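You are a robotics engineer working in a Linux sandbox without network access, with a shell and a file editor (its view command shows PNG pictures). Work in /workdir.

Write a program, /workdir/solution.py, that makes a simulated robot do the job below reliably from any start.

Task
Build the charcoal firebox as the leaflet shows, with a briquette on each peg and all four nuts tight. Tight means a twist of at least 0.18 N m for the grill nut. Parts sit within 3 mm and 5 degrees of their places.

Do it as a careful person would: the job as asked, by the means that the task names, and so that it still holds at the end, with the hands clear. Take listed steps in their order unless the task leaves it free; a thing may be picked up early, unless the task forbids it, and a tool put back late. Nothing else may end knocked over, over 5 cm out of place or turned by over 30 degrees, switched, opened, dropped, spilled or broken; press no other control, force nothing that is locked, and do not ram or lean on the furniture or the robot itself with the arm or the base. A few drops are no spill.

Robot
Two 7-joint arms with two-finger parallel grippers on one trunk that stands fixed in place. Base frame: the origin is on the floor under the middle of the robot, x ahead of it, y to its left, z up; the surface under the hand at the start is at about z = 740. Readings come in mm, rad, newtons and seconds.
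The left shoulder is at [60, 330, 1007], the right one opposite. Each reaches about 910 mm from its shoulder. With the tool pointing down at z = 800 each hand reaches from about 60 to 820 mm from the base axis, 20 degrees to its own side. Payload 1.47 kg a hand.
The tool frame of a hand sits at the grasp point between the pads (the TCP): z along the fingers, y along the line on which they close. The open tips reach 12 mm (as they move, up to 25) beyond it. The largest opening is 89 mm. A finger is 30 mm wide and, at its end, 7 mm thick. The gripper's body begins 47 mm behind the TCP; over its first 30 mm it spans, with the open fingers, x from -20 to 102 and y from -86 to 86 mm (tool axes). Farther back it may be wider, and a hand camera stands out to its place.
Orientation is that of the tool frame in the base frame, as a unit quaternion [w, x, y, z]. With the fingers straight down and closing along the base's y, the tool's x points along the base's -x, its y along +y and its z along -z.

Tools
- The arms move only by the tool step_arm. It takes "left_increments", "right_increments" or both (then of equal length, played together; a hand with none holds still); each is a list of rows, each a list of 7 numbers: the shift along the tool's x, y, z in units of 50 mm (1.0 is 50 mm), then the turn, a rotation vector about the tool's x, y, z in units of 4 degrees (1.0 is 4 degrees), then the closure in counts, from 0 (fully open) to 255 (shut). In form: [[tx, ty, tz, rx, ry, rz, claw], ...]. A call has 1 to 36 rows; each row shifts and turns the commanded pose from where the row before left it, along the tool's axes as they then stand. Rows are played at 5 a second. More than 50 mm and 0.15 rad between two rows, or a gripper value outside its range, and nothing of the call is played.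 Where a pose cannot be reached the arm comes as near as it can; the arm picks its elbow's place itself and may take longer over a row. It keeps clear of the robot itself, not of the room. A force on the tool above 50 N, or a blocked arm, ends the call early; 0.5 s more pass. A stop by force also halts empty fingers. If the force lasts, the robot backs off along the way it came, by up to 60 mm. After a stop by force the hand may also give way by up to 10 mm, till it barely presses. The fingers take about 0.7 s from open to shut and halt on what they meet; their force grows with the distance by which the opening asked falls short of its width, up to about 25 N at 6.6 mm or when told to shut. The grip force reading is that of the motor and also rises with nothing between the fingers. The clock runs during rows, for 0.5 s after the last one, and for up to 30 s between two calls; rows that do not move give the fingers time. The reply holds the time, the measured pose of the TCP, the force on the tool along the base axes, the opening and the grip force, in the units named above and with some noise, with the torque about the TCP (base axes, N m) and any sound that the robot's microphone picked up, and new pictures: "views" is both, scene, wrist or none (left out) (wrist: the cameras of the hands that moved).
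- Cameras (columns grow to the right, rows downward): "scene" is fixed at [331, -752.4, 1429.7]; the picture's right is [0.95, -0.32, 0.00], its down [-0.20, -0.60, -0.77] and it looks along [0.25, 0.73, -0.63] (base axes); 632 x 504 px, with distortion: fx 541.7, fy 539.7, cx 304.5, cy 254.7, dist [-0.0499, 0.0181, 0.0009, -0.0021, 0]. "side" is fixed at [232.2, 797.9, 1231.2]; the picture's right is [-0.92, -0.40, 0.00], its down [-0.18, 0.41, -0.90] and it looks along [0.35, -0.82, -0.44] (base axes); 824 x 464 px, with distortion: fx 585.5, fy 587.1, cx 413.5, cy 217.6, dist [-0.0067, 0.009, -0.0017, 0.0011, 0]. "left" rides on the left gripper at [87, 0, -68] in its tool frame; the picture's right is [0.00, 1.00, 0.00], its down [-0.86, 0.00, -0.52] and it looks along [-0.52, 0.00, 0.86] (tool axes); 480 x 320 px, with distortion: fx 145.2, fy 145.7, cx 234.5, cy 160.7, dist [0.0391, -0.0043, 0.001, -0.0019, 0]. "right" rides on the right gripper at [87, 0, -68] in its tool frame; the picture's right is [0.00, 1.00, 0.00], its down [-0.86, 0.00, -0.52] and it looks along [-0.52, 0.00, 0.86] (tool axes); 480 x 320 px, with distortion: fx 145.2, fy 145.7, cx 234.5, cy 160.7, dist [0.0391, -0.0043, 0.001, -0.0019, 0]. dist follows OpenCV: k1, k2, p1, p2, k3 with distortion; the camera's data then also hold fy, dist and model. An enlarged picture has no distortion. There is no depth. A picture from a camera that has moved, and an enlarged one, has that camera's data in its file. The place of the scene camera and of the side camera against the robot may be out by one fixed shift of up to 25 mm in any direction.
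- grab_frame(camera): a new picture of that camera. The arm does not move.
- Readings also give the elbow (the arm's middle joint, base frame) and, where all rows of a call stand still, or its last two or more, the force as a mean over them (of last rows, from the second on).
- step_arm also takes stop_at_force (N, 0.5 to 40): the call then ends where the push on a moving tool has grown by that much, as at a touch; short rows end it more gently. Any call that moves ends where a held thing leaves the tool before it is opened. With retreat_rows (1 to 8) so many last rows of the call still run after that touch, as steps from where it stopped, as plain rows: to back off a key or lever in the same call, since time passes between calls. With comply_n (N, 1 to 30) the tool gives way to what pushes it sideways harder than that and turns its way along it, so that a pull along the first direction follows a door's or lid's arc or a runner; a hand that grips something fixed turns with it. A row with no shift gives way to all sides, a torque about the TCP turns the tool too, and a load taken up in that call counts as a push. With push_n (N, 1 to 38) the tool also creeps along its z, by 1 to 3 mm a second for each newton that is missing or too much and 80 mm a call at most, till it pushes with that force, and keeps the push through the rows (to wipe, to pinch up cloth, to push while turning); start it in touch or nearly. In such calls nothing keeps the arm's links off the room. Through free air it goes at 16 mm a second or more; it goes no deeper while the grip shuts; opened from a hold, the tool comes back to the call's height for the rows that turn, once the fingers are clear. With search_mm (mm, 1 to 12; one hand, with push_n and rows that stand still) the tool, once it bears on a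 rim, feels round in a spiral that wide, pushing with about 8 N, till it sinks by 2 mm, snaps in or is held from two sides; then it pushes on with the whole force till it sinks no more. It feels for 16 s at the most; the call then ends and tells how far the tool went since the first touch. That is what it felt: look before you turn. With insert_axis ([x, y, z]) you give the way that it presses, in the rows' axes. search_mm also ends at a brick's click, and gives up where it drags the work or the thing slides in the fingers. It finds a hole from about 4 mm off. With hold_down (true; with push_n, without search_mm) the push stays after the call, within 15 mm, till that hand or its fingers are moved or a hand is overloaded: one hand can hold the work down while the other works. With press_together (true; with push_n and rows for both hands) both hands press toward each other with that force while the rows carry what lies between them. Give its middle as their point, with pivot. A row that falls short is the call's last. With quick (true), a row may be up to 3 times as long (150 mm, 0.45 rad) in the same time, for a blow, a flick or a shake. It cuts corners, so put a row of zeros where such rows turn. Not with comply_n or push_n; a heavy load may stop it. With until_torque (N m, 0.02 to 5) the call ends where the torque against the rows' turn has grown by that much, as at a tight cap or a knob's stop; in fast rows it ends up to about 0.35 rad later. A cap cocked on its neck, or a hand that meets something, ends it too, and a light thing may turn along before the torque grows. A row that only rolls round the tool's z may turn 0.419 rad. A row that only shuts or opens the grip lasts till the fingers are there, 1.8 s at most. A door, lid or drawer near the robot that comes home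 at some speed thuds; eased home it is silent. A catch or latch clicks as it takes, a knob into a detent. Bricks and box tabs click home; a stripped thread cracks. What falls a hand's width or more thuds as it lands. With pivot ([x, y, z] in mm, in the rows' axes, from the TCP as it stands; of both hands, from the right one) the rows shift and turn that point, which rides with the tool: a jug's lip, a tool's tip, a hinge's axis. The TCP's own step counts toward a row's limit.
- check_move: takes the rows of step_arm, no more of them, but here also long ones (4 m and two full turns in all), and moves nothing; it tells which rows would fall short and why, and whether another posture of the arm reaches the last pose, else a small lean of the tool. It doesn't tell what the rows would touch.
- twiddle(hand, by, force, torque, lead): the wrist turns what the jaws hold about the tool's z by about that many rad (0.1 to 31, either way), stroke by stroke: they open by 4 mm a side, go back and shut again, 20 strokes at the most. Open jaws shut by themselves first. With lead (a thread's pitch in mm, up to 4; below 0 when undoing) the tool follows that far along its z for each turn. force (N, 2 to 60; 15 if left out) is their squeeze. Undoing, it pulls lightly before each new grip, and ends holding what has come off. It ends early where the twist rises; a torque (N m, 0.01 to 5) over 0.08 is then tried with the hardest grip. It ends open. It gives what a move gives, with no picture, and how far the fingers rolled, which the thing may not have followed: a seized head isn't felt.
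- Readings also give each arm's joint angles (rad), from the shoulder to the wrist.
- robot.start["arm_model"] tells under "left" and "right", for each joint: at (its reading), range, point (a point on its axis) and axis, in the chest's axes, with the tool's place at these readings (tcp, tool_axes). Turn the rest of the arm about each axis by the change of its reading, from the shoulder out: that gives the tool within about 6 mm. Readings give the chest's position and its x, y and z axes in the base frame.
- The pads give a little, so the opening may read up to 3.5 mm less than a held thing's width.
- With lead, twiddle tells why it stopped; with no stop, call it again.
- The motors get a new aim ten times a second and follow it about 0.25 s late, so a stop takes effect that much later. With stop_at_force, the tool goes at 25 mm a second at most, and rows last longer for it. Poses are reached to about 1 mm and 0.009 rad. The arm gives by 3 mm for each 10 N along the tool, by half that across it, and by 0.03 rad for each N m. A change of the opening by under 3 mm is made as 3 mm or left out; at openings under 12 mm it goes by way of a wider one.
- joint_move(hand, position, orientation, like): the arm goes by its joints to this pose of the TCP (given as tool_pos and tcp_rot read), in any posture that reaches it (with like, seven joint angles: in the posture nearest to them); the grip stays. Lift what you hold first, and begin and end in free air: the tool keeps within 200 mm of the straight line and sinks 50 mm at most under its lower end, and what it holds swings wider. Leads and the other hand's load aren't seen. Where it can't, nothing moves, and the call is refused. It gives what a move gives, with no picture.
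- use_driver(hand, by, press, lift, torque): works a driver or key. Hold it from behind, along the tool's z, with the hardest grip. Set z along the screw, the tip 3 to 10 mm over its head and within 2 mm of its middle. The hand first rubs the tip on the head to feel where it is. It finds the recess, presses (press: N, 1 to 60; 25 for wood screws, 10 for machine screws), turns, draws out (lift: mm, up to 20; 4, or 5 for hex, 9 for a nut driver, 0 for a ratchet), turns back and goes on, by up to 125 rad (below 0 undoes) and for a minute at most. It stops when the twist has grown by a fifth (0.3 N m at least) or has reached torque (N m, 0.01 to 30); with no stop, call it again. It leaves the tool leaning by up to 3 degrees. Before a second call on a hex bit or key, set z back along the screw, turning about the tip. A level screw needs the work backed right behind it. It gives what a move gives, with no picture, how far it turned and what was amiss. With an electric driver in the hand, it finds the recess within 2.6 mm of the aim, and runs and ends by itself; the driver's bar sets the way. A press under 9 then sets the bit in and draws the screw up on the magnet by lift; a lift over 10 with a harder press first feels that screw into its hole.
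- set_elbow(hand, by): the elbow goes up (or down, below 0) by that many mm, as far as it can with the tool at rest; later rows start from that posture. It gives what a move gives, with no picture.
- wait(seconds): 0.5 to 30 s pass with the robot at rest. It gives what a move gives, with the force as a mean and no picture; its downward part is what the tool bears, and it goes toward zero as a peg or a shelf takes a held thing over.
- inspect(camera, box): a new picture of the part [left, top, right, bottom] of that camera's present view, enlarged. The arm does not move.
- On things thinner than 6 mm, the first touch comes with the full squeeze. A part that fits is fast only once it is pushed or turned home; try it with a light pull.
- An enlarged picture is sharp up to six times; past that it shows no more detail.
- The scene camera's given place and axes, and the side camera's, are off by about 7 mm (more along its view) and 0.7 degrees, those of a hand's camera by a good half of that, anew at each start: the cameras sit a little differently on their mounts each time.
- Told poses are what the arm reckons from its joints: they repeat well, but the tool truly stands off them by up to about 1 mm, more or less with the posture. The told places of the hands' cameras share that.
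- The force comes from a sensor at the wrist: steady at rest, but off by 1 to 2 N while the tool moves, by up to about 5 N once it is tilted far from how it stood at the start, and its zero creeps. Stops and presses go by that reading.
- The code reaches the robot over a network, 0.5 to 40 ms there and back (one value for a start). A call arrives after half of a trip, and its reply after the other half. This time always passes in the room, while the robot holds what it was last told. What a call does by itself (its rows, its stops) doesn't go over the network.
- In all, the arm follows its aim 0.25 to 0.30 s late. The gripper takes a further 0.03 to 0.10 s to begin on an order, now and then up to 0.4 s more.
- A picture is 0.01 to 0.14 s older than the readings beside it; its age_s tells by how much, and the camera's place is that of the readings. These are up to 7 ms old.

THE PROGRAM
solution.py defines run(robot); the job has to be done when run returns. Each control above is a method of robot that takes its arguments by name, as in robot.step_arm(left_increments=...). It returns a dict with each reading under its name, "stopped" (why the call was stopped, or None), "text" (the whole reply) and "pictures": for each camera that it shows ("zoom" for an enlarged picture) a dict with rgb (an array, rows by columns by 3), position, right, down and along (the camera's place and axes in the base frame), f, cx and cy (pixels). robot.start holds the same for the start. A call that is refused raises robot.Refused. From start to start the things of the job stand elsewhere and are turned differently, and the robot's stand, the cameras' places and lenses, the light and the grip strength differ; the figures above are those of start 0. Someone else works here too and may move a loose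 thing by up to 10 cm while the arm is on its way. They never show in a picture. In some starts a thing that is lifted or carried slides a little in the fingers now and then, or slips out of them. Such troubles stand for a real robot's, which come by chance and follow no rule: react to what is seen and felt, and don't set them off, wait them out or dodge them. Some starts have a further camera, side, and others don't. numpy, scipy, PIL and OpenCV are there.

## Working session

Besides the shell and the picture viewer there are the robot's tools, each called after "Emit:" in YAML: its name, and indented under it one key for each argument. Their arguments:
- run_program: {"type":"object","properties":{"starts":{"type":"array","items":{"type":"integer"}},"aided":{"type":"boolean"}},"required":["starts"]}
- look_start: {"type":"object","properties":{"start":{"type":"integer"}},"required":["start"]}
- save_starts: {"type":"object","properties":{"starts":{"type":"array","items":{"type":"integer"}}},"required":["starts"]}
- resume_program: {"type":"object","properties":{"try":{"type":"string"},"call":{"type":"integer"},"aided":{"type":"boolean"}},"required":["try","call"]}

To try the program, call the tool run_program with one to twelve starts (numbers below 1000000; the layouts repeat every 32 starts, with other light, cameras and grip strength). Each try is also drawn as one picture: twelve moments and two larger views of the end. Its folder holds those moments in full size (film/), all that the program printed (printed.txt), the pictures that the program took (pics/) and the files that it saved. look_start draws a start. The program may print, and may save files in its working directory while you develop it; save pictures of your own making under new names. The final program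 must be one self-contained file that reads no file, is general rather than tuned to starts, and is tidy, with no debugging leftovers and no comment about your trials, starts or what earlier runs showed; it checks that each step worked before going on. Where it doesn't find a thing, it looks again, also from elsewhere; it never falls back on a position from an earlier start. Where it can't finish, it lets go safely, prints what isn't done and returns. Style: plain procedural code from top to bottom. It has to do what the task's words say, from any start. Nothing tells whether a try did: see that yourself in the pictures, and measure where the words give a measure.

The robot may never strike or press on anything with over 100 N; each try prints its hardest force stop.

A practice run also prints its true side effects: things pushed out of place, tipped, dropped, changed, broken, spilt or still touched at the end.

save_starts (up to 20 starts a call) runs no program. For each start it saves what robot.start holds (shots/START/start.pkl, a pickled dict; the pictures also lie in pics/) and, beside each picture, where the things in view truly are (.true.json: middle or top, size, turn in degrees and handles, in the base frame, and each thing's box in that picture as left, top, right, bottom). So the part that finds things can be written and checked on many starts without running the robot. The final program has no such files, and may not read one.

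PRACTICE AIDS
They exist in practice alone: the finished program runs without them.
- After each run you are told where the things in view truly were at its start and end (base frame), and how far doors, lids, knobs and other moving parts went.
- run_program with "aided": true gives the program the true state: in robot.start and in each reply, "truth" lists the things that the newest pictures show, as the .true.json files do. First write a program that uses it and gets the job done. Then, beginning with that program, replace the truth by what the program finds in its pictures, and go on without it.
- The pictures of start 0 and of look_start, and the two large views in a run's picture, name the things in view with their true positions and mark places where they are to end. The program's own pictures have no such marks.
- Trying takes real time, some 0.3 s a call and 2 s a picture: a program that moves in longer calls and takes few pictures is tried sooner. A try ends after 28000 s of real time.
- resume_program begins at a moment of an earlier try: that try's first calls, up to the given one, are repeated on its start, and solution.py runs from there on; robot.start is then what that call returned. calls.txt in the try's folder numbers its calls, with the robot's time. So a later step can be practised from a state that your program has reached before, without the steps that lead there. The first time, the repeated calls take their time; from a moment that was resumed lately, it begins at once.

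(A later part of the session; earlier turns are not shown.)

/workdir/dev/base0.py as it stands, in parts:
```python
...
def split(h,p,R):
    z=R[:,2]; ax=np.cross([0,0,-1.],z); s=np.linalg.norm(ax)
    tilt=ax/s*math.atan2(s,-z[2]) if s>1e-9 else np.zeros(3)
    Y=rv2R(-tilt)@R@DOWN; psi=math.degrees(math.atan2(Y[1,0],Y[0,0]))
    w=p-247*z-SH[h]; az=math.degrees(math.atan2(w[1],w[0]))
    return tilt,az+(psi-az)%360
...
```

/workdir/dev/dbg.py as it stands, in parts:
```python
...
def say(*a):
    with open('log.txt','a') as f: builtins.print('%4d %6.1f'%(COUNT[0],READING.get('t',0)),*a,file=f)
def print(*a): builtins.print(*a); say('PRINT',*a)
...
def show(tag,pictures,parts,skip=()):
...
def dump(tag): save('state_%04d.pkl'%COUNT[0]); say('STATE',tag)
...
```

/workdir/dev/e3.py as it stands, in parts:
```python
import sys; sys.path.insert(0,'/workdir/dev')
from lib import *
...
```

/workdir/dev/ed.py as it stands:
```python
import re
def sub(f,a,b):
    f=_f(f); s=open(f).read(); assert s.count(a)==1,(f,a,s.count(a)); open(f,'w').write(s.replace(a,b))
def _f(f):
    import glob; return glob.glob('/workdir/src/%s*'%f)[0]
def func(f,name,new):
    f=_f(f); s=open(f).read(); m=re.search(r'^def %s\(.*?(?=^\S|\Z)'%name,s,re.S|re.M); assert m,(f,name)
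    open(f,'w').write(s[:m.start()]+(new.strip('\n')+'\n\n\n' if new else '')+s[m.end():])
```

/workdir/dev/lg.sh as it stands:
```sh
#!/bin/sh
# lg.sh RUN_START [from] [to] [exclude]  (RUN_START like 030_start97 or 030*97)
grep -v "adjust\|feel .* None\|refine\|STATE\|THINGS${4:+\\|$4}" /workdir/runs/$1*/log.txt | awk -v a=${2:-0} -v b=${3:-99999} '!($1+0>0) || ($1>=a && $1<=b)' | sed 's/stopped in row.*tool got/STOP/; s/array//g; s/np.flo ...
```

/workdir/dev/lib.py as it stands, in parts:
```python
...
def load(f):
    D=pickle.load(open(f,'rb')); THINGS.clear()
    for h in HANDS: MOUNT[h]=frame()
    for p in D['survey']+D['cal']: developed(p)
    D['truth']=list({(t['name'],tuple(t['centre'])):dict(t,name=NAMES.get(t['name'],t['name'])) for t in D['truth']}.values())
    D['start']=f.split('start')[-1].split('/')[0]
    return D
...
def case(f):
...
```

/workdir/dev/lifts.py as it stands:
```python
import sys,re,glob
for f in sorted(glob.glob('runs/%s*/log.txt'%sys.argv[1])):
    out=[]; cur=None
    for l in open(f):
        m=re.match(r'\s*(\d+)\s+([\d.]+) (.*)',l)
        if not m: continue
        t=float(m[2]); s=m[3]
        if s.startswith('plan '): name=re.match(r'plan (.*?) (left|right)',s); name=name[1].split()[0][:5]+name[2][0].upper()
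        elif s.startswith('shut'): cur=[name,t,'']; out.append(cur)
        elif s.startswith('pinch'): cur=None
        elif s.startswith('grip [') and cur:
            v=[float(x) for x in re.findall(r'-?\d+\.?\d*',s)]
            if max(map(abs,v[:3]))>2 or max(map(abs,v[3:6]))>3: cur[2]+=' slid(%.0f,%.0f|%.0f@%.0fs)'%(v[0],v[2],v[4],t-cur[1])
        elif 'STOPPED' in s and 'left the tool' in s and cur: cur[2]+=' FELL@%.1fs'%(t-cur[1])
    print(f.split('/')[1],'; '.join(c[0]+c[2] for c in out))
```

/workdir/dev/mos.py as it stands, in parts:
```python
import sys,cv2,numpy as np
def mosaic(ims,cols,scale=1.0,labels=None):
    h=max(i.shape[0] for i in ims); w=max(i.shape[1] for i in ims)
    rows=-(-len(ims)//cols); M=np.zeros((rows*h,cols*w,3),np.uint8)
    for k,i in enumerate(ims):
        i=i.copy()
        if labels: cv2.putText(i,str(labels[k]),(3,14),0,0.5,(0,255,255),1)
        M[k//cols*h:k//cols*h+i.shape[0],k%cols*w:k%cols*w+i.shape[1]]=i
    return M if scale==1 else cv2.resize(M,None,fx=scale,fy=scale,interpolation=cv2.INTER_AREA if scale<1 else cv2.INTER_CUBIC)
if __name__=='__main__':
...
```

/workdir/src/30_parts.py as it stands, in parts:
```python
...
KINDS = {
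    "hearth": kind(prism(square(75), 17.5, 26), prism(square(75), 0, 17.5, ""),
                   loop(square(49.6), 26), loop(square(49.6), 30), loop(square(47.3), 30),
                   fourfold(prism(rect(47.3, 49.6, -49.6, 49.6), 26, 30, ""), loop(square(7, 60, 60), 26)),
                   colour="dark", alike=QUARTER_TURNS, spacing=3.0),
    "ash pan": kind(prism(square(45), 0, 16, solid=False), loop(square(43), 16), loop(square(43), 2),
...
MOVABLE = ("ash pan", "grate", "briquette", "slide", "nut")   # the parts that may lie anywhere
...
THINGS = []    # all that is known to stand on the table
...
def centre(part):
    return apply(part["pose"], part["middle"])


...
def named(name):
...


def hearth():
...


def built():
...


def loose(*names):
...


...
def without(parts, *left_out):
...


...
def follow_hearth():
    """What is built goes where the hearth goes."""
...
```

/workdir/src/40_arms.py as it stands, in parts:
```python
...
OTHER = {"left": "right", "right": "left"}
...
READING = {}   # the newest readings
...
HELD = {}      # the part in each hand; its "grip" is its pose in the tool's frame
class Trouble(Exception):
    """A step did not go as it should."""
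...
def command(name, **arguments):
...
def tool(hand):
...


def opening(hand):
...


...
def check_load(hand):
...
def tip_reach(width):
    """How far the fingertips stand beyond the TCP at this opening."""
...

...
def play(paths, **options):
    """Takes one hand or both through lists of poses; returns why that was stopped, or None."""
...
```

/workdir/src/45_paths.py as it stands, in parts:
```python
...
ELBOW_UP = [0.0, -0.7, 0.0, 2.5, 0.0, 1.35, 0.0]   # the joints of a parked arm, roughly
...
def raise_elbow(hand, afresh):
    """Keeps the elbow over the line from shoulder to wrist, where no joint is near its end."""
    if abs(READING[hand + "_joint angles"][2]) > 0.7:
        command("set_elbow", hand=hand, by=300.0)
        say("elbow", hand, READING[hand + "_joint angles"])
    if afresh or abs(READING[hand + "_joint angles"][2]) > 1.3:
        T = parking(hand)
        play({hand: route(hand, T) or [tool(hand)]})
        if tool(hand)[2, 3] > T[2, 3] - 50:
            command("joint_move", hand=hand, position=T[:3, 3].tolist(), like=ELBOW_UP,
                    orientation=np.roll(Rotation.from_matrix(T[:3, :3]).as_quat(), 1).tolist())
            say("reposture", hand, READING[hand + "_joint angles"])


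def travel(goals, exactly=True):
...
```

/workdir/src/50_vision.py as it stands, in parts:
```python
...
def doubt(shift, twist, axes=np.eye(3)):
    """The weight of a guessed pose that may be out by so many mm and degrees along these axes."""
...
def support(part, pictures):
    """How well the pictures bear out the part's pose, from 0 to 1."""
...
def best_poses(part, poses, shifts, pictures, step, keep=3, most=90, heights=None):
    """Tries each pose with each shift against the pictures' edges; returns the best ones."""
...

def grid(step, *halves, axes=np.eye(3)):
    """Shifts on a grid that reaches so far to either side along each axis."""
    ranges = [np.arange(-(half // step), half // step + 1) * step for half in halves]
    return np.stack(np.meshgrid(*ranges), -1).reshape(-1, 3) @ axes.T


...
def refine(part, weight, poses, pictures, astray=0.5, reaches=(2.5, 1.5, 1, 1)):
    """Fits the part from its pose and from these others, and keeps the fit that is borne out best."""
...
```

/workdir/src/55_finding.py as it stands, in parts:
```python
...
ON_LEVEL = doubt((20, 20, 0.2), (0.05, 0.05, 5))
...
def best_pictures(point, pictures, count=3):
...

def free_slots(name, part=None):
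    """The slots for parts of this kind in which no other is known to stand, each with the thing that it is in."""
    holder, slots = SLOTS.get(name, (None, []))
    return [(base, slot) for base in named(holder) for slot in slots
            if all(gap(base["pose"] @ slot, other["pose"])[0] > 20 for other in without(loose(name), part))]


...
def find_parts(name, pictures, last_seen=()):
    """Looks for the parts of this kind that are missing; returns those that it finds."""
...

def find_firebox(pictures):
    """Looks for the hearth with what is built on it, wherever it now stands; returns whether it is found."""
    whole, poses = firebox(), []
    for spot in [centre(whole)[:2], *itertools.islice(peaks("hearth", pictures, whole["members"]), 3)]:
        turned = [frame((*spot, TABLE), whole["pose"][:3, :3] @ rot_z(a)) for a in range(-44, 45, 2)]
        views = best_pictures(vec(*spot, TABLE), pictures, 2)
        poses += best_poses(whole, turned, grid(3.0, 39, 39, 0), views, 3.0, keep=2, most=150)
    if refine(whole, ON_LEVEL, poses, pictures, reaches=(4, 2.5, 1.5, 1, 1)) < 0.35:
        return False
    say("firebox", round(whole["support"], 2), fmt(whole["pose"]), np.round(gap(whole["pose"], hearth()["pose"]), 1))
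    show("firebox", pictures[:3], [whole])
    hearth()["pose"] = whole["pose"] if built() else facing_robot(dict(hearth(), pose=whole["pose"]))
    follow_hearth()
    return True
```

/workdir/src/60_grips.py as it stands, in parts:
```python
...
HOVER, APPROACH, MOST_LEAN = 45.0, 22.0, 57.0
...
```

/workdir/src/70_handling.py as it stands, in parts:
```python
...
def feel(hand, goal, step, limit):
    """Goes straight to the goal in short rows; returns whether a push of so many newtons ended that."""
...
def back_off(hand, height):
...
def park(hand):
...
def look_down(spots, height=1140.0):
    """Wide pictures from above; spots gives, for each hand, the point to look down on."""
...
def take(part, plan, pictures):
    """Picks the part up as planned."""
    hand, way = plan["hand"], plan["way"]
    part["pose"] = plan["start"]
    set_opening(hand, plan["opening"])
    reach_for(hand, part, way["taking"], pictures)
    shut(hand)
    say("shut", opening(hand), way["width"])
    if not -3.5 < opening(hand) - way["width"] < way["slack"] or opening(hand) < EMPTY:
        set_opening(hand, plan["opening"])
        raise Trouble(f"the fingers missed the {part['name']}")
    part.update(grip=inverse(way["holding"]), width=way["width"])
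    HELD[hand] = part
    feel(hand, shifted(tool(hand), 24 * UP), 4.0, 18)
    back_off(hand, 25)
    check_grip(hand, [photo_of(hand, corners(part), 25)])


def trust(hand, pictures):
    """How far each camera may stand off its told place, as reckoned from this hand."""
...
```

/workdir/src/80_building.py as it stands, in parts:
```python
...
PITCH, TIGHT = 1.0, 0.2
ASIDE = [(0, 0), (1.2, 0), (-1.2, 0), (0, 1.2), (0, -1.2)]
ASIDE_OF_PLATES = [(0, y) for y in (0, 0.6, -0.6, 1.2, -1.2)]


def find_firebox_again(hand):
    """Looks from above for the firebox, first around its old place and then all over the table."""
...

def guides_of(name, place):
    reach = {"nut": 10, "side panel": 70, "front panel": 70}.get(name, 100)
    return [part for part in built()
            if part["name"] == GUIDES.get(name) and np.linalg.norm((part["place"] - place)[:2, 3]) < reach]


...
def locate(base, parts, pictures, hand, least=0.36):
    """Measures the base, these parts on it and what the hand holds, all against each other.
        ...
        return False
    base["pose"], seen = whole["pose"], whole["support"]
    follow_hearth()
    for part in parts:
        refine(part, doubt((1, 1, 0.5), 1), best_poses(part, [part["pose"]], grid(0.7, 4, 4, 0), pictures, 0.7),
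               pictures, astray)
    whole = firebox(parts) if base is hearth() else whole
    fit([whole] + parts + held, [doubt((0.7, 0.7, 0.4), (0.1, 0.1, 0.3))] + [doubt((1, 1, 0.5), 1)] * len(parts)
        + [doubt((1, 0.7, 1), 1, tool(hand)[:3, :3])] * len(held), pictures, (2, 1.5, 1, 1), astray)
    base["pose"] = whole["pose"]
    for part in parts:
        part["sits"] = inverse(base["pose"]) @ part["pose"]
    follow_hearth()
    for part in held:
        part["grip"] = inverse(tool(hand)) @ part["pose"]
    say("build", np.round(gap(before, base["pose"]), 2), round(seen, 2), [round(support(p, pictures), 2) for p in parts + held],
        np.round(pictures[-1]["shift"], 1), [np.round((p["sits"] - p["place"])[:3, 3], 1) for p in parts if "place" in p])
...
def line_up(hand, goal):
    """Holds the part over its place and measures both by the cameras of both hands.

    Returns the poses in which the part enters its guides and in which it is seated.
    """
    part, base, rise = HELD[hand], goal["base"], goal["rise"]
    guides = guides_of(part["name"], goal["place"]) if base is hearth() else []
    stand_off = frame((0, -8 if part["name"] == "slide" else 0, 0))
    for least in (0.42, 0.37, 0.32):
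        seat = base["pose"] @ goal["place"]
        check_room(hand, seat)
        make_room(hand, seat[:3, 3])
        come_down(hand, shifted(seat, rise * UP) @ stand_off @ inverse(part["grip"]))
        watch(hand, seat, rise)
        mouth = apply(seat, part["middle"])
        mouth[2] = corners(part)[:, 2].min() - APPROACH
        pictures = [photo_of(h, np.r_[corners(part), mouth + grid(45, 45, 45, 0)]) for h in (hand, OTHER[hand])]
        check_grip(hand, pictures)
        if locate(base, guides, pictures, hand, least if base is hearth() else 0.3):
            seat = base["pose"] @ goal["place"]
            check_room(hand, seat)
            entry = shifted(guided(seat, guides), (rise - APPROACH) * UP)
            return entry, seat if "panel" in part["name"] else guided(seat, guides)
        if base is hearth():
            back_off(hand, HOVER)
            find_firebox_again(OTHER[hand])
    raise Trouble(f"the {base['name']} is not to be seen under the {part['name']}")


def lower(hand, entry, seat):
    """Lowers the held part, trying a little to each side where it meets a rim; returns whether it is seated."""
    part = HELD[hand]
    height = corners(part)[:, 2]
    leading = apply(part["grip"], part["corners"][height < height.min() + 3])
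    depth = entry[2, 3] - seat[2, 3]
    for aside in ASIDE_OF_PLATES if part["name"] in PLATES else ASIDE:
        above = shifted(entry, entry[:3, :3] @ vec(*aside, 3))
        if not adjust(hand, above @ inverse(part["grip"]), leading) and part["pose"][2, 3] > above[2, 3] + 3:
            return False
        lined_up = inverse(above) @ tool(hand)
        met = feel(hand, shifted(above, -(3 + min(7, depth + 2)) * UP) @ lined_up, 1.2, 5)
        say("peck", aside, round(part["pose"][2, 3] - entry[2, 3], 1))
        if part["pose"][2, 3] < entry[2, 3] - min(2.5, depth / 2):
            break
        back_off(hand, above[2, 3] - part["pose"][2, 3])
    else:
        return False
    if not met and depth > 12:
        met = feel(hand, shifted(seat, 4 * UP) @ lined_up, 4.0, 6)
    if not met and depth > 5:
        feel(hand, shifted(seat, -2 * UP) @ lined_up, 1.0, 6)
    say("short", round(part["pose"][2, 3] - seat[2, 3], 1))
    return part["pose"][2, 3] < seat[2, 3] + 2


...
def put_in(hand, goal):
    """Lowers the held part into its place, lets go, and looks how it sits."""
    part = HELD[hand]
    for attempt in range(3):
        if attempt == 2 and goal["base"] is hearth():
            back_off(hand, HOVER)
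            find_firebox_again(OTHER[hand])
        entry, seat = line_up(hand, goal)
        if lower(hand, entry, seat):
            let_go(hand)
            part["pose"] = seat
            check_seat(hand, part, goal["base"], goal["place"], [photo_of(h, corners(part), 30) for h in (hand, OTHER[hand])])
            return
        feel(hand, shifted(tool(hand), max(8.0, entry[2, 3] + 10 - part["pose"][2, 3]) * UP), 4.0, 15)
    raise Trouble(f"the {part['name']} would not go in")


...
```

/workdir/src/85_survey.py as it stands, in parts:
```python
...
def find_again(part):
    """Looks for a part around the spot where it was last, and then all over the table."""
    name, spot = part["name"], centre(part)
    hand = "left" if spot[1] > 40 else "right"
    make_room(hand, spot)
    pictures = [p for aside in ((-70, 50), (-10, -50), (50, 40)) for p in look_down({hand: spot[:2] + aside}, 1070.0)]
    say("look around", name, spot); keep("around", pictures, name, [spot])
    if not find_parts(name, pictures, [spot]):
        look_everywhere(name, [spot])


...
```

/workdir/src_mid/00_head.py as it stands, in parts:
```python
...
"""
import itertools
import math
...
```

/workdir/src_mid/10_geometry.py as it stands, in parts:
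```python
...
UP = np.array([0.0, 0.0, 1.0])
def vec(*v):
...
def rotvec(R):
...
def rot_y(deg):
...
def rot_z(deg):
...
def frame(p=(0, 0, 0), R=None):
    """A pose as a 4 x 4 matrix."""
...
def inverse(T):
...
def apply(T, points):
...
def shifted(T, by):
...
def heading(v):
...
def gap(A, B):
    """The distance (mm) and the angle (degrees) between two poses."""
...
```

```bash
cd /workdir && grep -h "STOPPED\|off goal\|reposture\|base lost\|refused" runs/034_*/log.txt | cut -c1-230 | head -30; echo; grep -h "drawn\|firebox" runs/034_*/log.txt | grep -v "refine\|PRINT" | cut -c1-150; echo; for s in 104 105 106 107 108 109 110 111; do python dev/lifts.py 034_start$s 2>/dev/null | cut -c1-250; done
```

```text
  22   32.9 reposture left [0.232, -0.754, -0.365, 2.505, -0.253, 1.365, -0.332]
  35   75.6 base lost 0.11602372003714026
 105  175.5 reposture right [0.262, -0.764, -0.386, 2.506, -0.269, 1.368, -0.314]
 278  423.0 reposture right [0.265, -0.771, -0.387, 2.51, -0.276, 1.368, -0.311]
 599  913.2 reposture left [0.264, -0.766, -0.389, 2.506, -0.271, 1.368, -0.319]
 611  936.3 off goal right [ 330. -400. 1010.] tilt 0.0 yaw -160.0 [ 327.6 -399.7 1007.8] tilt 0.3 yaw -160.4 [0.255, -0.777, -0.386, 2.519, -0.269, 1.365, -0.316]
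 736 1142.3 off goal right [ 330. -400. 1010.] tilt 0.0 yaw -160.0 [ 326.7 -399.4 1009.5] tilt 0.2 yaw -160.1 [0.721, -0.981, -0.665, 2.485, -0.541, 1.527, -0.012]
  31   72.7 reposture right [0.262, -0.764, -0.389, 2.505, -0.267, 1.368, -0.319]
 499  750.5 reposture left [0.258, -0.768, -0.382, 2.508, -0.271, 1.368, -0.314]
 591  903.0 reposture left [0.262, -0.763, -0.387, 2.505, -0.269, 1.37, -0.319]
 624  957.1 reposture right [0.262, -0.766, -0.386, 2.506, -0.269, 1.368, -0.321]
 564  835.8 reposture left [0.262, -0.766, -0.389, 2.505, -0.269, 1.372, -0.323]
 663  961.8 reposture left [0.269, -0.764, -0.391, 2.505, -0.272, 1.372, -0.314]
 702 1022.9 off goal left [ 330.  400. 1010.] tilt 0.0 yaw 160.0 [ 326.8  399.2 1009.6] tilt 0.4 yaw 160.3 [0.346, -0.81, -0.442, 2.515, -0.323, 1.389, -0.257]
 820 1201.7 off goal left [ 613.4   94.5 1083.8] tilt 37.5 yaw -169.1 [ 613.9   94.2 1080.8] tilt 37.3 yaw -169.0 [0.531, 0.424, -0.51, 1.33, 0.85, 1.541, 0.171]
 320  480.6 reposture right [0.267, -0.77, -0.389, 2.508, -0.276, 1.37, -0.309]
 354  530.3 off goal right [416.7 -48.2 949.7] tilt 46.8 yaw 136.4 [414.6 -48.2 947.1] tilt 46.6 yaw 136.8 [0.791, -0.293, -0.213, 2.604, 1.251, 0.44, 0.25]
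 539  817.3 reposture left [0.265, -0.763, -0.389, 2.505, -0.269, 1.37, -0.318]
 555  847.0 reposture left [0.262, -0.766, -0.387, 2.508, -0.269, 1.367, -0.321]
 571  877.0 reposture left [0.26, -0.763, -0.384, 2.506, -0.267, 1.368, -0.318]
 587  906.2 reposture left [0.267, -0.768, -0.391, 2.508, -0.272, 1.368, -0.316]
 603  936.6 reposture left [0.262, -0.766, -0.386, 2.506, -0.272, 1.37, -0.318]
 635  995.3 STOPPED step_arm stopped in row 6 (left hand): the held thing left the tool; the commanded pose is now the measured one
 697 1088.8 off goal right [517.9 280.2 948.2] tilt 46.6 yaw 136.6 [516.  280.  945.2] tilt 46.3 yaw 136.5 [0.55, 0.686, 0.456, 1.559, 0.23, 0.209, 1.353]
 805 1226.1 off goal right [ 330. -400. 1010.] tilt 0.0 yaw -160.0 [ 326.9 -399.4 1010.6] tilt 0.1 yaw -160.5 [-0.225, -0.712, -0.021, 2.522, -0.016, 1.33, -0.578]
 878 1346.1 reposture left [0.265, -0.77, -0.389, 2.506, -0.272, 1.372, -0.316]
   3    9.8 reposture left [0.267, -0.77, -0.389, 2.508, -0.274, 1.37, -0.312]
  20   36.5 reposture left [0.265, -0.763, -0.389, 2.505, -0.272, 1.372, -0.316]
 740 1038.1 reposture left [0.265, -0.771, -0.393, 2.508, -0.272, 1.37, -0.314]
 781 1098.6 reposture left [0.269, -0.761, -0.394, 2.501, -0.269, 1.374, -0.319]

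  40   80.7 firebox 0.62 [529.4 113.2 740.1] tilt 0.0 yaw -90.6 [62.6  1.8]
 693 1059.5 firebox 0.67 [529.2 113.2 740.2] tilt 0.2 yaw -90.6 [0.2 0. ]
 775 1191.4 firebox 0.65 [529.2 113.3 740. ] tilt 0.2 yaw -90.6 [0.2 0. ]
 857 1321.9 firebox 0.66 [529.2 113.1 739.9] tilt 0.1 yaw -90.6 [0.2 0. ]
  36   84.0 drawn [10.4 -2.3  3.2] [-46.86   0.     0.  ] [-46.38  -2.4    5.13]
  43   91.4 firebox 0.61 [533.2 -56.8 740.1] tilt 0.1 yaw -94.7 [7.  0.1]
 727 1100.0 firebox 0.65 [532.9 -56.8 740.2] tilt 0.2 yaw -95.0 [1.1 0. ]
 796 1203.5 firebox 0.64 [532.9 -56.8 740.1] tilt 0.2 yaw -94.9 [0.1 0. ]
 864 1305.4 firebox 0.65 [533.  -56.8 740.1] tilt 0.2 yaw -95.0 [0.1 0. ]
  34   69.9 drawn [-0.1 -0.1 -0.2] [-80.49   0.     0.  ] [-30.77   1.56  10.17]
  42   78.8 firebox 0.64 [581.3  15.9 740. ] tilt 0.1 yaw -107.7 [5.8 0. ]
  49   97.5 drawn [0.2 0.  0. ] [-56.3   0.    0. ] [-38.65  -4.87   4.87]
  56  104.7 firebox 0.66 [549.5  19.9 740.1] tilt 0.1 yaw -108.9 [10.8  1.2]
 800 1155.8 firebox 0.66 [549.8  20.  741. ] tilt 0.0 yaw -108.8 [0.5 0. ]
 917 1482.4 firebox 0.61 [549.2  19.7 740.2] tilt 0.3 yaw -108.8 [1.1 0.6]
  34   79.1 drawn [11.   0.1  1.5] [-57.11   0.     0.  ] [-57.07   0.37   5.19]
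  41   86.7 firebox 0.59 [533.3 184.2 740.1] tilt 0.1 yaw -91.3 [7.7 0.4]
 621  956.4 firebox 0.65 [532.9 184.4 740. ] tilt 0.1 yaw -91.3 [0.5 0. ]
 943 1418.3 firebox 0.64 [533.2 184.5 740.7] tilt 0.1 yaw -91.3 [0.6 0.1]
1059 1751.1 firebox 0.62 [533.1 184.6 739.6] tilt 0.1 yaw -91.0 [0.7 0.2]
1128 1840.1 firebox 0.62 [533.1 184.4 739.7] tilt 0.1 yaw -91.0 [0.2 0. ]
1196 1929.2 firebox 0.62 [533.1 184.4 739.8] tilt 0.2 yaw -90.9 [0.1 0. ]
 153  223.1 drawn [ 0.1 -0.2 -0.4] [-49.63   0.     0.  ] [-19.12   1.78   3.45]
 160  230.4 firebox 0.65 [561.7  62.8 741.3] tilt 0.0 yaw -99.6 [1.4 0. ]
 301  402.8 firebox 0.57 [559.9  63.4 739.8] tilt 0.3 yaw -99.7 [1.1 0.1]
 972 1523.3 firebox 0.6 [560.2  63.5 741.9] tilt 0.1 yaw -99.5 [1.4 0.1]
1039 1617.7 firebox 0.6 [560.3  63.4 741.9] tilt 0.1 yaw -99.5 [0.2 0. ]
1107 1714.8 firebox 0.6 [560.2  63.2 742. ] tilt 0.1 yaw -99.4 [0.2 0.1]
  89  158.6 drawn [ 0.5  0.4 -0.1] [-149.57    0.      0.  ] [-41.77   4.26  12.16]
  96  166.4 firebox 0.53 [641.1 121.8 740. ] tilt 0.1 yaw -81.9 [7.1 0.5]
 103  182.0 drawn [ 0.4  0.3 -0.5] [-116.11    0.      0.  ] [-34.08   2.48   7.87]
 110  189.3 firebox 0.53 [612.9 120.3 740.5] tilt 0.1 yaw -81.4 [4.6 0.5]
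 117  205.4 drawn [-0.2  0.   0. ] [-87.93   0.     0.  ] [-67.8    2.47   5.69]
 124  212.6 firebox 0.54 [549.3 117.3 740. ] tilt 0.1 yaw -81.1 [8.2 0.3]
 859 1257.2 firebox 0.57 [549.2 117.8 739.8] tilt 0.1 yaw -81.3 [0.9 0.2]
 926 1344.3 firebox 0.57 [549.4 117.6 740.1] tilt 0.1 yaw -81.3 [0.4 0.1]
 994 1432.6 firebox 0.57 [549.3 117.5 740.4] tilt 0.1 yaw -81.3 [0.3 0.1]
  34   67.5 drawn [ 0.1 -0.2  0. ] [-136.18    0.      0.  ] [-53.18  -6.01  12.79]
  42   76.0 firebox 0.67 [617.6 -30.9 740.1] tilt 0.1 yaw -101.3 [12.   1.2]
  48   90.2 drawn [0.2 0.1 0.1] [-92.65   0.     0.  ] [-40.16  -5.52   9.47]
  55   97.3 firebox 0.67 [583.9 -27.  740.1] tilt 0.1 yaw -102.6 [11.2  1.4]
  61  111.8 drawn [ 9.8 -3.1  2.9] [-58.92   0.     0.  ] [-58.39  -4.21   5.27]
  68  119.2 firebox 0.68 [534.8 -21.5 740.1] tilt 0.1 yaw -102.8 [11.3  0.2]
 700 1013.4 firebox 0.66 [534.7 -21.6 740. ] tilt 0.1 yaw -102.9 [0.2 0.1]
 770 1111.2 firebox 0.67 [534.8 -21.6 740. ] tilt 0.1 yaw -102.9 [0. 0.]
 837 1198.8 firebox 0.67 [534.8 -21.6 740.1] tilt 0.2 yaw -102.9 [0.1 0. ]
  59  106.4 drawn [ 0.1 -0.5  0.4] [-157.11    0.      0.  ] [-128.79    0.58   15.18]
  67  115.2 firebox 0.55 [584.2  -0.3 740.1] tilt 0.0 yaw -86.9 [22.7  1.8]
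  73  129.3 drawn [ 0.  -0.1  0. ] [-59.19   0.     0.  ] [-31.62  -4.73   8.82]
  80  136.9 firebox 0.56 [558.5  -2.1 740.8] tilt 0.1 yaw -87.3 [3.2 0.4]
 652  961.4 firebox 0.61 [558.8  -1.9 740.4] tilt 0.1 yaw -87.4 [0.6 0.1]
 759 1167.0 firebox 0.61 [558.8  -1.8 740.4] tilt 0.1 yaw -87.4 [0.2 0. ]
 843 1356.6 firebox 0.62 [558.7  -1.6 740.4] tilt 0.2 yaw -87.4 [0.2 0. ]

034_start104 ashR; grateL; briquR; briquR; briquR; briquR; postL; postL; postL; postL; sideL; sideL; sideL; frontL; nutL; slideL; slideL; grillR
034_start105 ashR; grateR; briquR; briquR; briquR; briquR; postR; postL; postL; postL; sideL; sideL; sideL; frontL; slideL slid(-14,20|23@3s); slideL; slideL; grillR
034_start106 ashL; grateR; briquR; briquR; briquR; briquR; postL; postL; postL; postL; sideL slid(0,4|0@15s); sideL; sideL; frontL; slideL; slideL; slideL; grillR; nutR; nutL; nutL; nutL
034_start107 ashL slid(0,4|0@10s); grateL; briquL; briquR; briquR; briquR; postL; postL; postL; postL slid(-2,5|0@10s); sideL; sideL; sideL; frontL; slideL FELL@1.8s; slideL slid(-6,11|1@3s); slideL; grillR; nutL
034_start108 nutL; ashL; grateR; briquR; briquR; briquR; briquR; postL; postL; postL; postL; sideL; sideL; sideL; frontL; slideL; slideL; grillR; nutL
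034_start109 ashL; ashL; grateL; briquR; briquR; briquR; briquR; briquL slid(-1,2|-0@3s); briquL slid(-0,2|-0@3s); postL; postL; postL; postL; sideL; sideL; sideL; frontL; slideL; slideL; grillR
034_start110 ashR slid(-1,3|0@3s); grateR; briquR; briquR; briquR; briquR; postL; postL; postL; postL; sideL; sideL; sideL; frontL; slideL; grillR
034_start111 ashR; ashR; grateR; briquR; briquR; briquR; briquR; postL; postL; postL; postL; sideL; sideL; sideL; frontL; slideL; slideL
```

```bash
cd /workdir && n=$(grep "slide slipped" runs/034_start107/log.txt | awk '{print $1}'); N=75 dev/lg.sh 034_start107 $((n-25)) $((n+130)) "there\|near\|elbow\|out of reach\|room"
```

```text
 621 956.4 look everywhere slide
 621 956.4 firebox 0.65 [532.9 184.4 740. ] tilt 0.1 yaw -91.3 [0.5 0. ]
 621 956.4 refit nut [0.72, 0.71, 0.69, 0.7, 0.7] [-0.8 0.9 -4.3] [389.6 592.1 737. ] tilt 18.3 yaw -2.6
 621 956.4 refit nut [0.67, 0.66, 0.67, 0.67, 0.67] [-0. 0. -0.] [411.2 298.2 740. ] tilt 0.0 yaw -1.5
 621 956.4 refit nut [0.74, 0.74, 0.73, 0.72, 0.72] [-0.3 1. -3. ] [470.1 588.8 738. ] tilt 14.4 yaw -6.0
 621 956.4 refit nut [0.72, 0.72, 0.72, 0.72, 0.72] [-0.3 0.2 0.1] [486.3 494.1 747.9] tilt 1.9 yaw -0.3
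 621 956.4 refit slide [0.64, 0.63, 0.64, 0.63, 0.63] [ 0. 0.2 -1.5] [610.7 622.8 739.5] tilt 65.3 yaw -42.7
 625 977.4 refit slide [0.71, 0.68, 0.71, 0.68, 0.7] [-0.3 -0.2 1.2] [610.3 622.7 740.5] tilt 64.8 yaw -42.6
 625 977.4 plan slide left 36.1 78.0 [582.2 592. 769.2] tilt 29.8 yaw -132.6 slide's stand [585.3 454.8 797.7] tilt 35.0 yaw -180.0
 630 987.7 last look 0.71 [0.5 0. ]
 634 993.5 shut 63.9 64
 635 995.3 STOPPED step_arm stopped in row 6 (left hand): the held thing left the tool; the commanded pose is now the measured one
 636 996.9 PRINT Looking again, as the slide slipped out of the fingers.
 643 1004.3 look around slide [592.6 603.15 769.08]
 643 1004.3 find slide 0.69 0.95 [610.2 624.3 740.9] tilt 65.0 yaw -39.5
 647 1015.5 refit slide [0.69, 0.68, 0.69, 0.69, 0.69] [-0.3 0.2 -0.3] [609.9 624.6 740.5] tilt 64.8 yaw -39.5
 647 1015.5 plan slide left 36.2 78.0 [583.4 592.5 769.3] tilt 29.8 yaw -129.5 slide's stand [585.3 454.8 797.7] tilt 35.0 yaw -180.0
 652 1026.2 last look 0.7 [0.7 0. ]
 658 1033.9 shut 63.9 64
 661 1036.7 grip [-5.9 0.2 11. ] [ 0.4 1. -0.4]
 667 1048.5 grip [ 0.1 0.3 -0.1] [ 0.1 -0.8 0. ]
 667 1048.5 build [1.2 0.13] 0.65 [0.63] [-0.6 0.1 -0.3] []
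 670 1053.8 feel left STOP [-0.2 -0.5 6.2] [-0.1 -0.5 0.6]
 670 1053.8 peck (0, 0) -0.3
 675 1059.0 feel left STOP [-0.4 0.6 6.9] [ 0. -0.4 0.9]
 675 1059.0 peck (0, 0.6) -0.4
 682 1065.8 feel left STOP [0.1 0.1 6.4] [-0.2 -0.2 0.7]
 682 1065.8 peck (0, -0.6) -0.6
 685 1069.5 feel left STOP [-0.1 0.1 6.3] [ 0. -0.5 0.5]
 685 1069.5 peck (0, 1.2) -0.6
 691 1075.6 feel left STOP [ 0.3 -0.1 6. ] [-0.2 -0.6 0.8]
 691 1075.6 peck (0, -1.2) -0.5
 697 1088.8 off goal right [517.9 280.2 948.2] tilt 46.6 yaw 136.6 [516. 280. 945.2] tilt 46.3 yaw 136.5 [0.55, 0.686, 0.456, 1.559, 0.23, 0.209, 1.353]
 699 1088.8 grip [ 0.3 -0.3 -0. ] [-0.2 0. -0.1]
 699 1088.8 build [0.29 0.1 ] 0.65 [0.62] [ 0. 0.2 -0.2] []
 702 1094.0 feel left STOP [0.1 0.8 6.2] [ 0. -0.2 0.6]
 702 1094.0 peck (0, 0) -0.9
 709 1101.0 feel left STOP [-0. -0.1 5.8] [ 0.3 -0.5 0.9]
 709 1101.0 peck (0, 0.6) -0.8
 712 1104.8 feel left STOP [0.4 0.1 6. ] [-0.2 -0.3 0.5]
 712 1104.8 peck (0, -0.6) -0.8
 716 1109.2 feel left STOP [-0.1 -0.5 6.2] [ 0. -0.4 0.4]
 716 1109.2 peck (0, 1.2) -0.7
 719 1112.9 feel left STOP [0.5 0. 6.9] [-0.2 -0.3 0.7]
 719 1112.9 peck (0, -1.2) -0.7
 727 1126.1 grip [ 0.6 0.1 -0.8] [ 0. -0.1 0.1]
 727 1126.1 build [1.3 0.02] 0.65 [0.73] [-0.4 -1. 0.1] []
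 731 1132.0 feel left STOP [-0.8 0.2 7.9] [ 0.1 -0.3 0.6]
 731 1132.0 peck (0, 0) 0.3
 734 1135.6 feel left STOP [ 0. -0. 7.6] [-0.1 -0.1 0.5]
 734 1135.6 peck (0, 0.6) 0.2
 738 1139.8 feel left STOP [-0.3 0.4 7.6] [ 0. -0.3 0.6]
 738 1139.8 peck (0, -0.6) 0.1
 741 1143.3 feel left STOP [0.5 0. 7.4] [ 0. -0.1 0.5]
 741 1143.3 peck (0, 1.2) 0.1
 748 1150.0 feel left STOP [-0.2 0. 6.7] [-0.4 -0.3 0.8]
 748 1150.0 peck (0, -1.2) 0.3
 750 1151.8 PRINT Trying again, as the slide would not go in.
 752 1154.2 grip [-0.1 0.1 0.2] [-0.1 0.1 0.1]
 758 1165.3 grip [-0.2 -0.1 0.3] [ 0.1 0.1 -0. ]
 758 1165.3 build [1.16 0.02] 0.66 [0.62] [ 0.1 0.1 -0.1] []
 763 1172.3 feel left STOP [-0.7 0.4 5.1] [0. 0.1 0.7]
 763 1172.3 peck (0, 0) -0.9
```

```bash
cd /workdir && N=22 dev/lg.sh 034_start107 763 800 "there\|near\|elbow\|out of reach\|room\|STOP"; grep -n "stop_at_force=25\|stop_at_force.: 25" runs/034_start111/calls.txt | cut -c1-300; sed -n 58,60p runs/034_start111/calls.txt | cut -c1-300; grep "^ *5[89] " runs/034_start111/log.txt | cut -c1-300; python dev/mos.py pics/a.png 1 1.2 runs/034_start107/v0667_build.jpg runs/034_start107/v0727_build.jpg
```

```text
 763 1172.3 feel left STOP [-0.7 0.4 5.1] [0. 0.1 0.7]
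 763 1172.3 peck (0, 0) -0.9
 769 1178.4 feel left STOP [0.2 0.1 6.5] [-0.3 -0.2 0.8]
 769 1178.4 peck (0, 0.6) -1.1
 776 1185.2 feel left STOP [-0.1 -0.3 6.2] [-0.1 0.1 0.2]
 776 1185.2 peck (0, -0.6) -0.9
 780 1189.7 feel left STOP [0.3 0.1 6.2] [-0.4 -0.2 0.6]
 780 1189.7 peck (0, 1.2) -0.9
 786 1196.0 feel left STOP [0. 0.1 5.3] [-0.1 -0.2 0.4]
 786 1196.0 peck (0, -1.2) -1.0
 794 1209.6 grip [ 0.5 -0.2 -0.7] [0.1 0. 0.2]
 794 1209.6 build [1.12 0.05] 0.66 [0.73] [-0.5 -0.9 0.3] []
 798 1216.0 peck (0, 0) -6.8
 800 1219.0 short -0.1
58 100.0 s step_arm
59 106.4 s step_arm
60 107.6 s step_arm
  58  100.0 feel right None [ 0.4  0.4 -0.2] [-0.1 -0.3  0.1]
  59  106.4 feel right stopped in row 30 (right hand): the force on the tool changed by as much as was asked; the commanded pose now lies on the row's line, as far along as the tool got [35.3  1.2 15.2] [ 0.1 -0.5  0.4]
  59  106.4 drawn [ 0.1 -0.5  0.4] [-157.11    0.      0.  ] [-128.79    0.58   15.18]
```

View /workdir/pics/a.png

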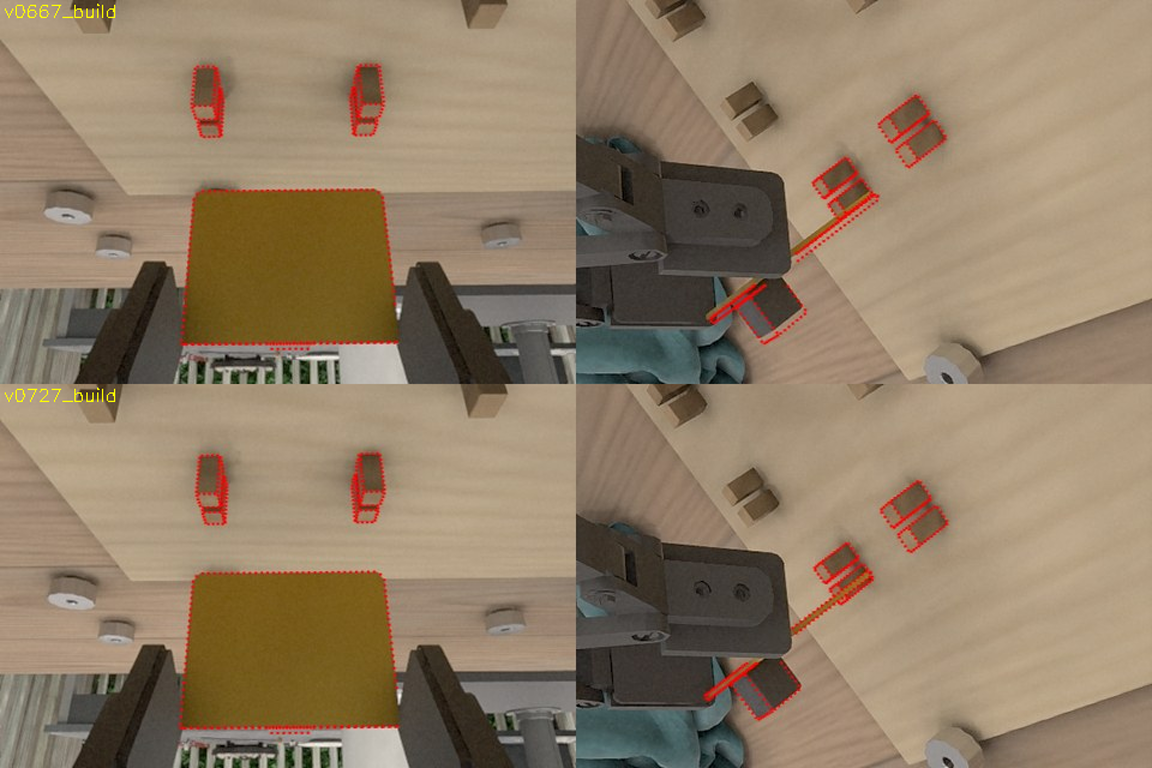

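```bash
cd /workdir && grep -h "peck" runs/034_*/log.txt | awk '{print $4,$5}' | sort | uniq -c; cat > dev/e8.py <<'EOF'
from s3 import *
out={}
for f in sorted(glob.glob('/workdir/runs/034_*/case_*_locate.pkl')):
    a=case(f)
    if not HELD: continue
    base,parts,pics,hand=a[:4]; ok=lib.locate(base,parts,pics,hand,0.3); h=HELD[hand]
    out[f]=(h['name'],support(h,pics),inverse(base['pose'])@h['pose'],[support(p,pics) for p in parts])
pickle.dump(out,open('/tmp/'+sys.argv[1],'wb'))
if len(sys.argv)>2:
    old=pickle.load(open('/tmp/'+sys.argv[2],'rb'))
    for f,(n,s,T,g) in out.items():
        d=gap(T,old[f][2])
        if abs(s-old[f][1])>.03 or d[0]>.6: print(f.split('/')[3],f[-15:-11],n,'%.2f -> %.2f'%(old[f][1],s),np.round(d,1),np.round(old[f][3],2),np.round(g,2))
    print(len(out),np.mean([v[1] for v in out.values()]),np.mean([v[1] for v in old.values()]))
EOF
cd dev; time python e8.py old.pkl
```

```text
      8 (0, -0.6)
      7 (0, -1.2)
    149 (0, 0)
     10 (0, 0.6)
      7 (0, 1.2)
real	2m48.906s
user	4m46.301s
sys	0m5.181s
```

```bash
cd /workdir && cat > /tmp/e.py <<'EOF'
import sys; sys.path.insert(0,'/workdir/dev')
from ed import *
sub('45','''        if tool(hand)[2, 3] > T[2, 3] - 50:
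            command("joint_move", hand=hand, position=T[:3, 3].tolist(), like=ELBOW_UP,
                    orientation=np.roll(Rotation.from_matrix(T[:3, :3]).as_quat(), 1).tolist())
            say("reposture", hand, READING[hand + "_joint angles"])
''','''        if tool(hand)[2, 3] > T[2, 3] - 50:
            with contextlib.suppress(Trouble):
                command("joint_move", hand=hand, position=T[:3, 3].tolist(), like=ELBOW_UP,
                        orientation=np.roll(Rotation.from_matrix(T[:3, :3]).as_quat(), 1).tolist())
            say("reposture", hand, READING[hand + "_joint angles"])
''')
sub('00','import itertools','import contextlib\nimport itertools')
sub('55','''def free_slots(name''','''def find_again_with_load(board, pictures):
    """Fits the rack or the board afresh; what stands on it goes along with it."""
    before, views = board["pose"], best_pictures(centre(board), pictures)
    load = [part for part in without(THINGS, hearth(), *built(), *HELD.values())
            if part["name"] in KINDS and (np.abs(apply(inverse(before), centre(part))[:2]) < (135, 150)).all()]
    turned, whole = [before @ frame(R=rot_z(a)) for a in range(-8, 9, 2)], dict(board, members=load)
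    if views and refine(whole, ON_LEVEL, best_poses(whole, turned, grid(3.0, 45, 45, 0), views, 3.0, most=150), views) > 0.3:
        say("board", board["name"], round(whole["support"], 2), np.round(gap(before, whole["pose"]), 1))
        for part in load:
            part["pose"] = whole["pose"] @ inverse(before) @ part["pose"]


def free_slots(name''')
sub('85','''        find_firebox(pictures)
        for part in loose(*MOVABLE):''','''        find_firebox(pictures)
        for board in named("rack") + named("board"):
            find_again_with_load(board, pictures)
        for part in loose(*MOVABLE):''')
sub('85','''    if not find_parts(name, pictures, [spot]):
''','''    for board in named("rack") + named("board"):
        if np.linalg.norm(centre(board) - spot) < board["radius"]:
            find_again_with_load(board, pictures)
    if not find_parts(name, pictures, [spot]):
''')
sub('80','''        if base is hearth():
            back_off(hand, HOVER)
            find_firebox_again(OTHER[hand])
    raise Trouble(f"the {base['name']} is not to be seen''','''        find_base_again(hand, base)
    raise Trouble(f"the {base['name']} is not to be seen''')
sub('80','''        if attempt == 2 and goal["base"] is hearth():
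            back_off(hand, HOVER)
            find_firebox_again(OTHER[hand])
''','''        if attempt == 2:
            find_base_again(hand, goal["base"])
''')
sub('80','''def guides_of(name''','''def find_base_again(hand, base):
    """Lifts the held part away and looks from above for what it is to go into."""
    back_off(hand, HOVER)
    if base is hearth():
        find_firebox_again(OTHER[hand])
    else:
        park(hand)
        rack = named("rack")[0]
        find_again_with_load(rack, look_down({"left": centre(rack)[:2] - (60, 0)}))


def guides_of(name''')
# pinned cameras
sub('80','''    follow_hearth()
    for part in parts:
        refine(part, doubt((1, 1, 0.5), 1), best_poses(part, [part["pose"]], grid(0.7, 4, 4, 0), pictures, 0.7),
               pictures, astray)
''','''    follow_hearth()
    for picture in pictures:
        picture.update(told=shifted(picture["told"], picture["shift"]), shift=np.zeros(3))
    near = np.minimum(astray, 0.3)
    for part in parts:
        refine(part, doubt((1, 1, 0.5), 1), best_poses(part, [part["pose"]], grid(0.7, 4, 4, 0), pictures, 0.7),
               pictures, near)
    for part in held:
        refine(part, in_fingers(hand), swayed(hand, pictures, 4, 1, grid(0.7, 3, 1, 3), 0.7), pictures, near)
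''')
sub('80','''        + [doubt((1, 0.7, 1), 1, tool(hand)[:3, :3])] * len(held), pictures''','''        + [in_fingers(hand)] * len(held), pictures''')
func('70','check_grip','''
def in_fingers(hand):
    return doubt((1.5, 0.7, 1.5), (1.0, 1.5, 1.0), tool(hand)[:3, :3])


def swayed(hand, pictures, most, turn_step, shifts, step):
    """The likeliest poses of the held part, if it has turned between the pads by so much and slid by these shifts."""
    part, pad = HELD[hand], tool(hand) @ frame((0, 0, tip_reach(opening(hand)) - 10))
    turned = [pad @ frame(R=rot_y(a)) @ inverse(pad) @ part["pose"] for a in range(-most, most + 1, turn_step)]
    return best_poses(part, turned, shifts @ pad[:3, :3].T, pictures, step)


def check_grip(hand, pictures):
    """Measures how the part sits in the fingers."""
    check_load(hand)
    part = HELD[hand]
    before, pad = part["pose"], tool(hand) @ frame((0, 0, tip_reach(opening(hand)) - 10))
    refine(part, in_fingers(hand), swayed(hand, pictures, 42, 3, grid(1.5, 24, 0, 27), 1.5), pictures, trust(hand, pictures))
    slip = inverse(pad) @ part["pose"] @ inverse(before) @ pad
    say("grip", np.round(slip[:3, 3], 1), np.round(np.degrees(rotvec(slip[:3, :3])), 1), round(part["support"], 2))
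    part["grip"] = inverse(tool(hand)) @ part["pose"]
    show("grip", pictures, [part])
''')
sub('50','''def grid(step, *halves, axes=np.eye(3)):''','def grid(step, *halves):')
sub('50','.reshape(-1, 3) @ axes.T','.reshape(-1, 3)')
# lift path
sub('70','''    part.update(grip=inverse(way["holding"]), width=way["width"])
    HELD[hand] = part
    feel(hand, shifted(tool(hand), 24 * UP), 4.0, 18)
''','''    swing_back = (part["pose"] @ (np.eye(4) - way["taking"] @ inverse(way["holding"])))[:3, 3] * (1, 1, 0)
    part.update(grip=inverse(way["holding"]), width=way["width"])
    HELD[hand] = part
    play({hand: [shifted(tool(hand), lift * UP + min(1.0, (lift / 14) ** 2) * swing_back) for lift in range(3, 25, 3)]},
         stop_at_force=18)
''')
sub('80','''ASIDE = [(0, 0), (1.2, 0), (-1.2, 0), (0, 1.2), (0, -1.2)]
ASIDE_OF_PLATES = [(0, y) for y in (0, 0.6, -0.6, 1.2, -1.2)]
''','''ASIDE = [frame((x, y, 0)) for x, y in ((0, 0), (1.2, 0), (-1.2, 0), (0, 1.2), (0, -1.2))]
ASIDE_OF_PLATES = [frame((0, y, 0), rot_z(a)) for y, a in
                   ((0, 0), (0.6, 0), (-0.6, 0), (0, 0.9), (0, -0.9), (1.2, 0), (-1.2, 0), (1.9, 0), (-1.9, 0))]
''')
sub('80','''shifted(entry, entry[:3, :3] @ vec(*aside, 3))''','''shifted(entry @ aside, 3 * UP)''')
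sub('80','''say("peck", aside,''','''say("peck", aside[:2, 3], round(heading(aside[:, 0]), 1),''')
EOF
python /tmp/e.py; cd dev; time python e8.py new.pkl old.pkl
```

```text
034_start104 0216 briquette 0.55 -> 0.57 [0.6 0.9] [0.68] [0.68]
034_start105 0161 briquette 0.42 -> 0.55 [1.5 0.6] [0.38] [0.62]
034_start105 0572 slide 0.69 -> 0.68 [0.7 1.1] [] []
034_start106 1070 nut 0.62 -> 0.63 [2.  0.6] [0.73] [0.75]
034_start107 0089 grate 0.58 -> 0.59 [0.9 0.2] [0.65] [0.72]
034_start107 0173 briquette 0.37 -> 0.46 [0.2 0.2] [0.43] [0.66]
034_start107 0667 slide 0.63 -> 0.76 [2.1 0.1] [] []
034_start107 0699 slide 0.62 -> 0.75 [2.  0.2] [] []
034_start107 0758 slide 0.62 -> 0.74 [2.2 0.3] [] []
034_start107 0858 grill 0.63 -> 0.70 [0.2 0.1] [0.49 0.56 0.69 0.6 ] [0.51 0.7  0.71 0.62]
034_start108 0215 briquette 0.48 -> 0.49 [1.9 1. ] [0.65] [0.65]
034_start108 0353 briquette 0.51 -> 0.56 [1.2 1.5] [0.58] [0.57]
034_start108 0413 briquette 0.45 -> 0.48 [1.2 1.1] [0.65] [0.65]
034_start109 0174 grate 0.54 -> 0.46 [0.1 0.1] [0.58] [0.62]
034_start109 0368 briquette 0.42 -> 0.43 [1.4 1. ] [0.58] [0.58]
034_start111 0131 grate 0.53 -> 0.62 [0.2 0. ] [0.62] [0.68]
034_start111 0165 briquette 0.52 -> 0.53 [0.6 0.9] [0.7] [0.7]
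034_start111 0200 briquette 0.59 -> 0.54 [0.7 0.3] [0.6] [0.61]
034_start111 0244 briquette 0.49 -> 0.53 [0.9 0.8] [0.67] [0.67]
034_start111 0277 briquette 0.48 -> 0.49 [1.  0.6] [0.69] [0.7]
149 0.6416115651128325 0.6355332515786385
real	2m59.506s
user	5m3.869s
sys	0m4.581s
```

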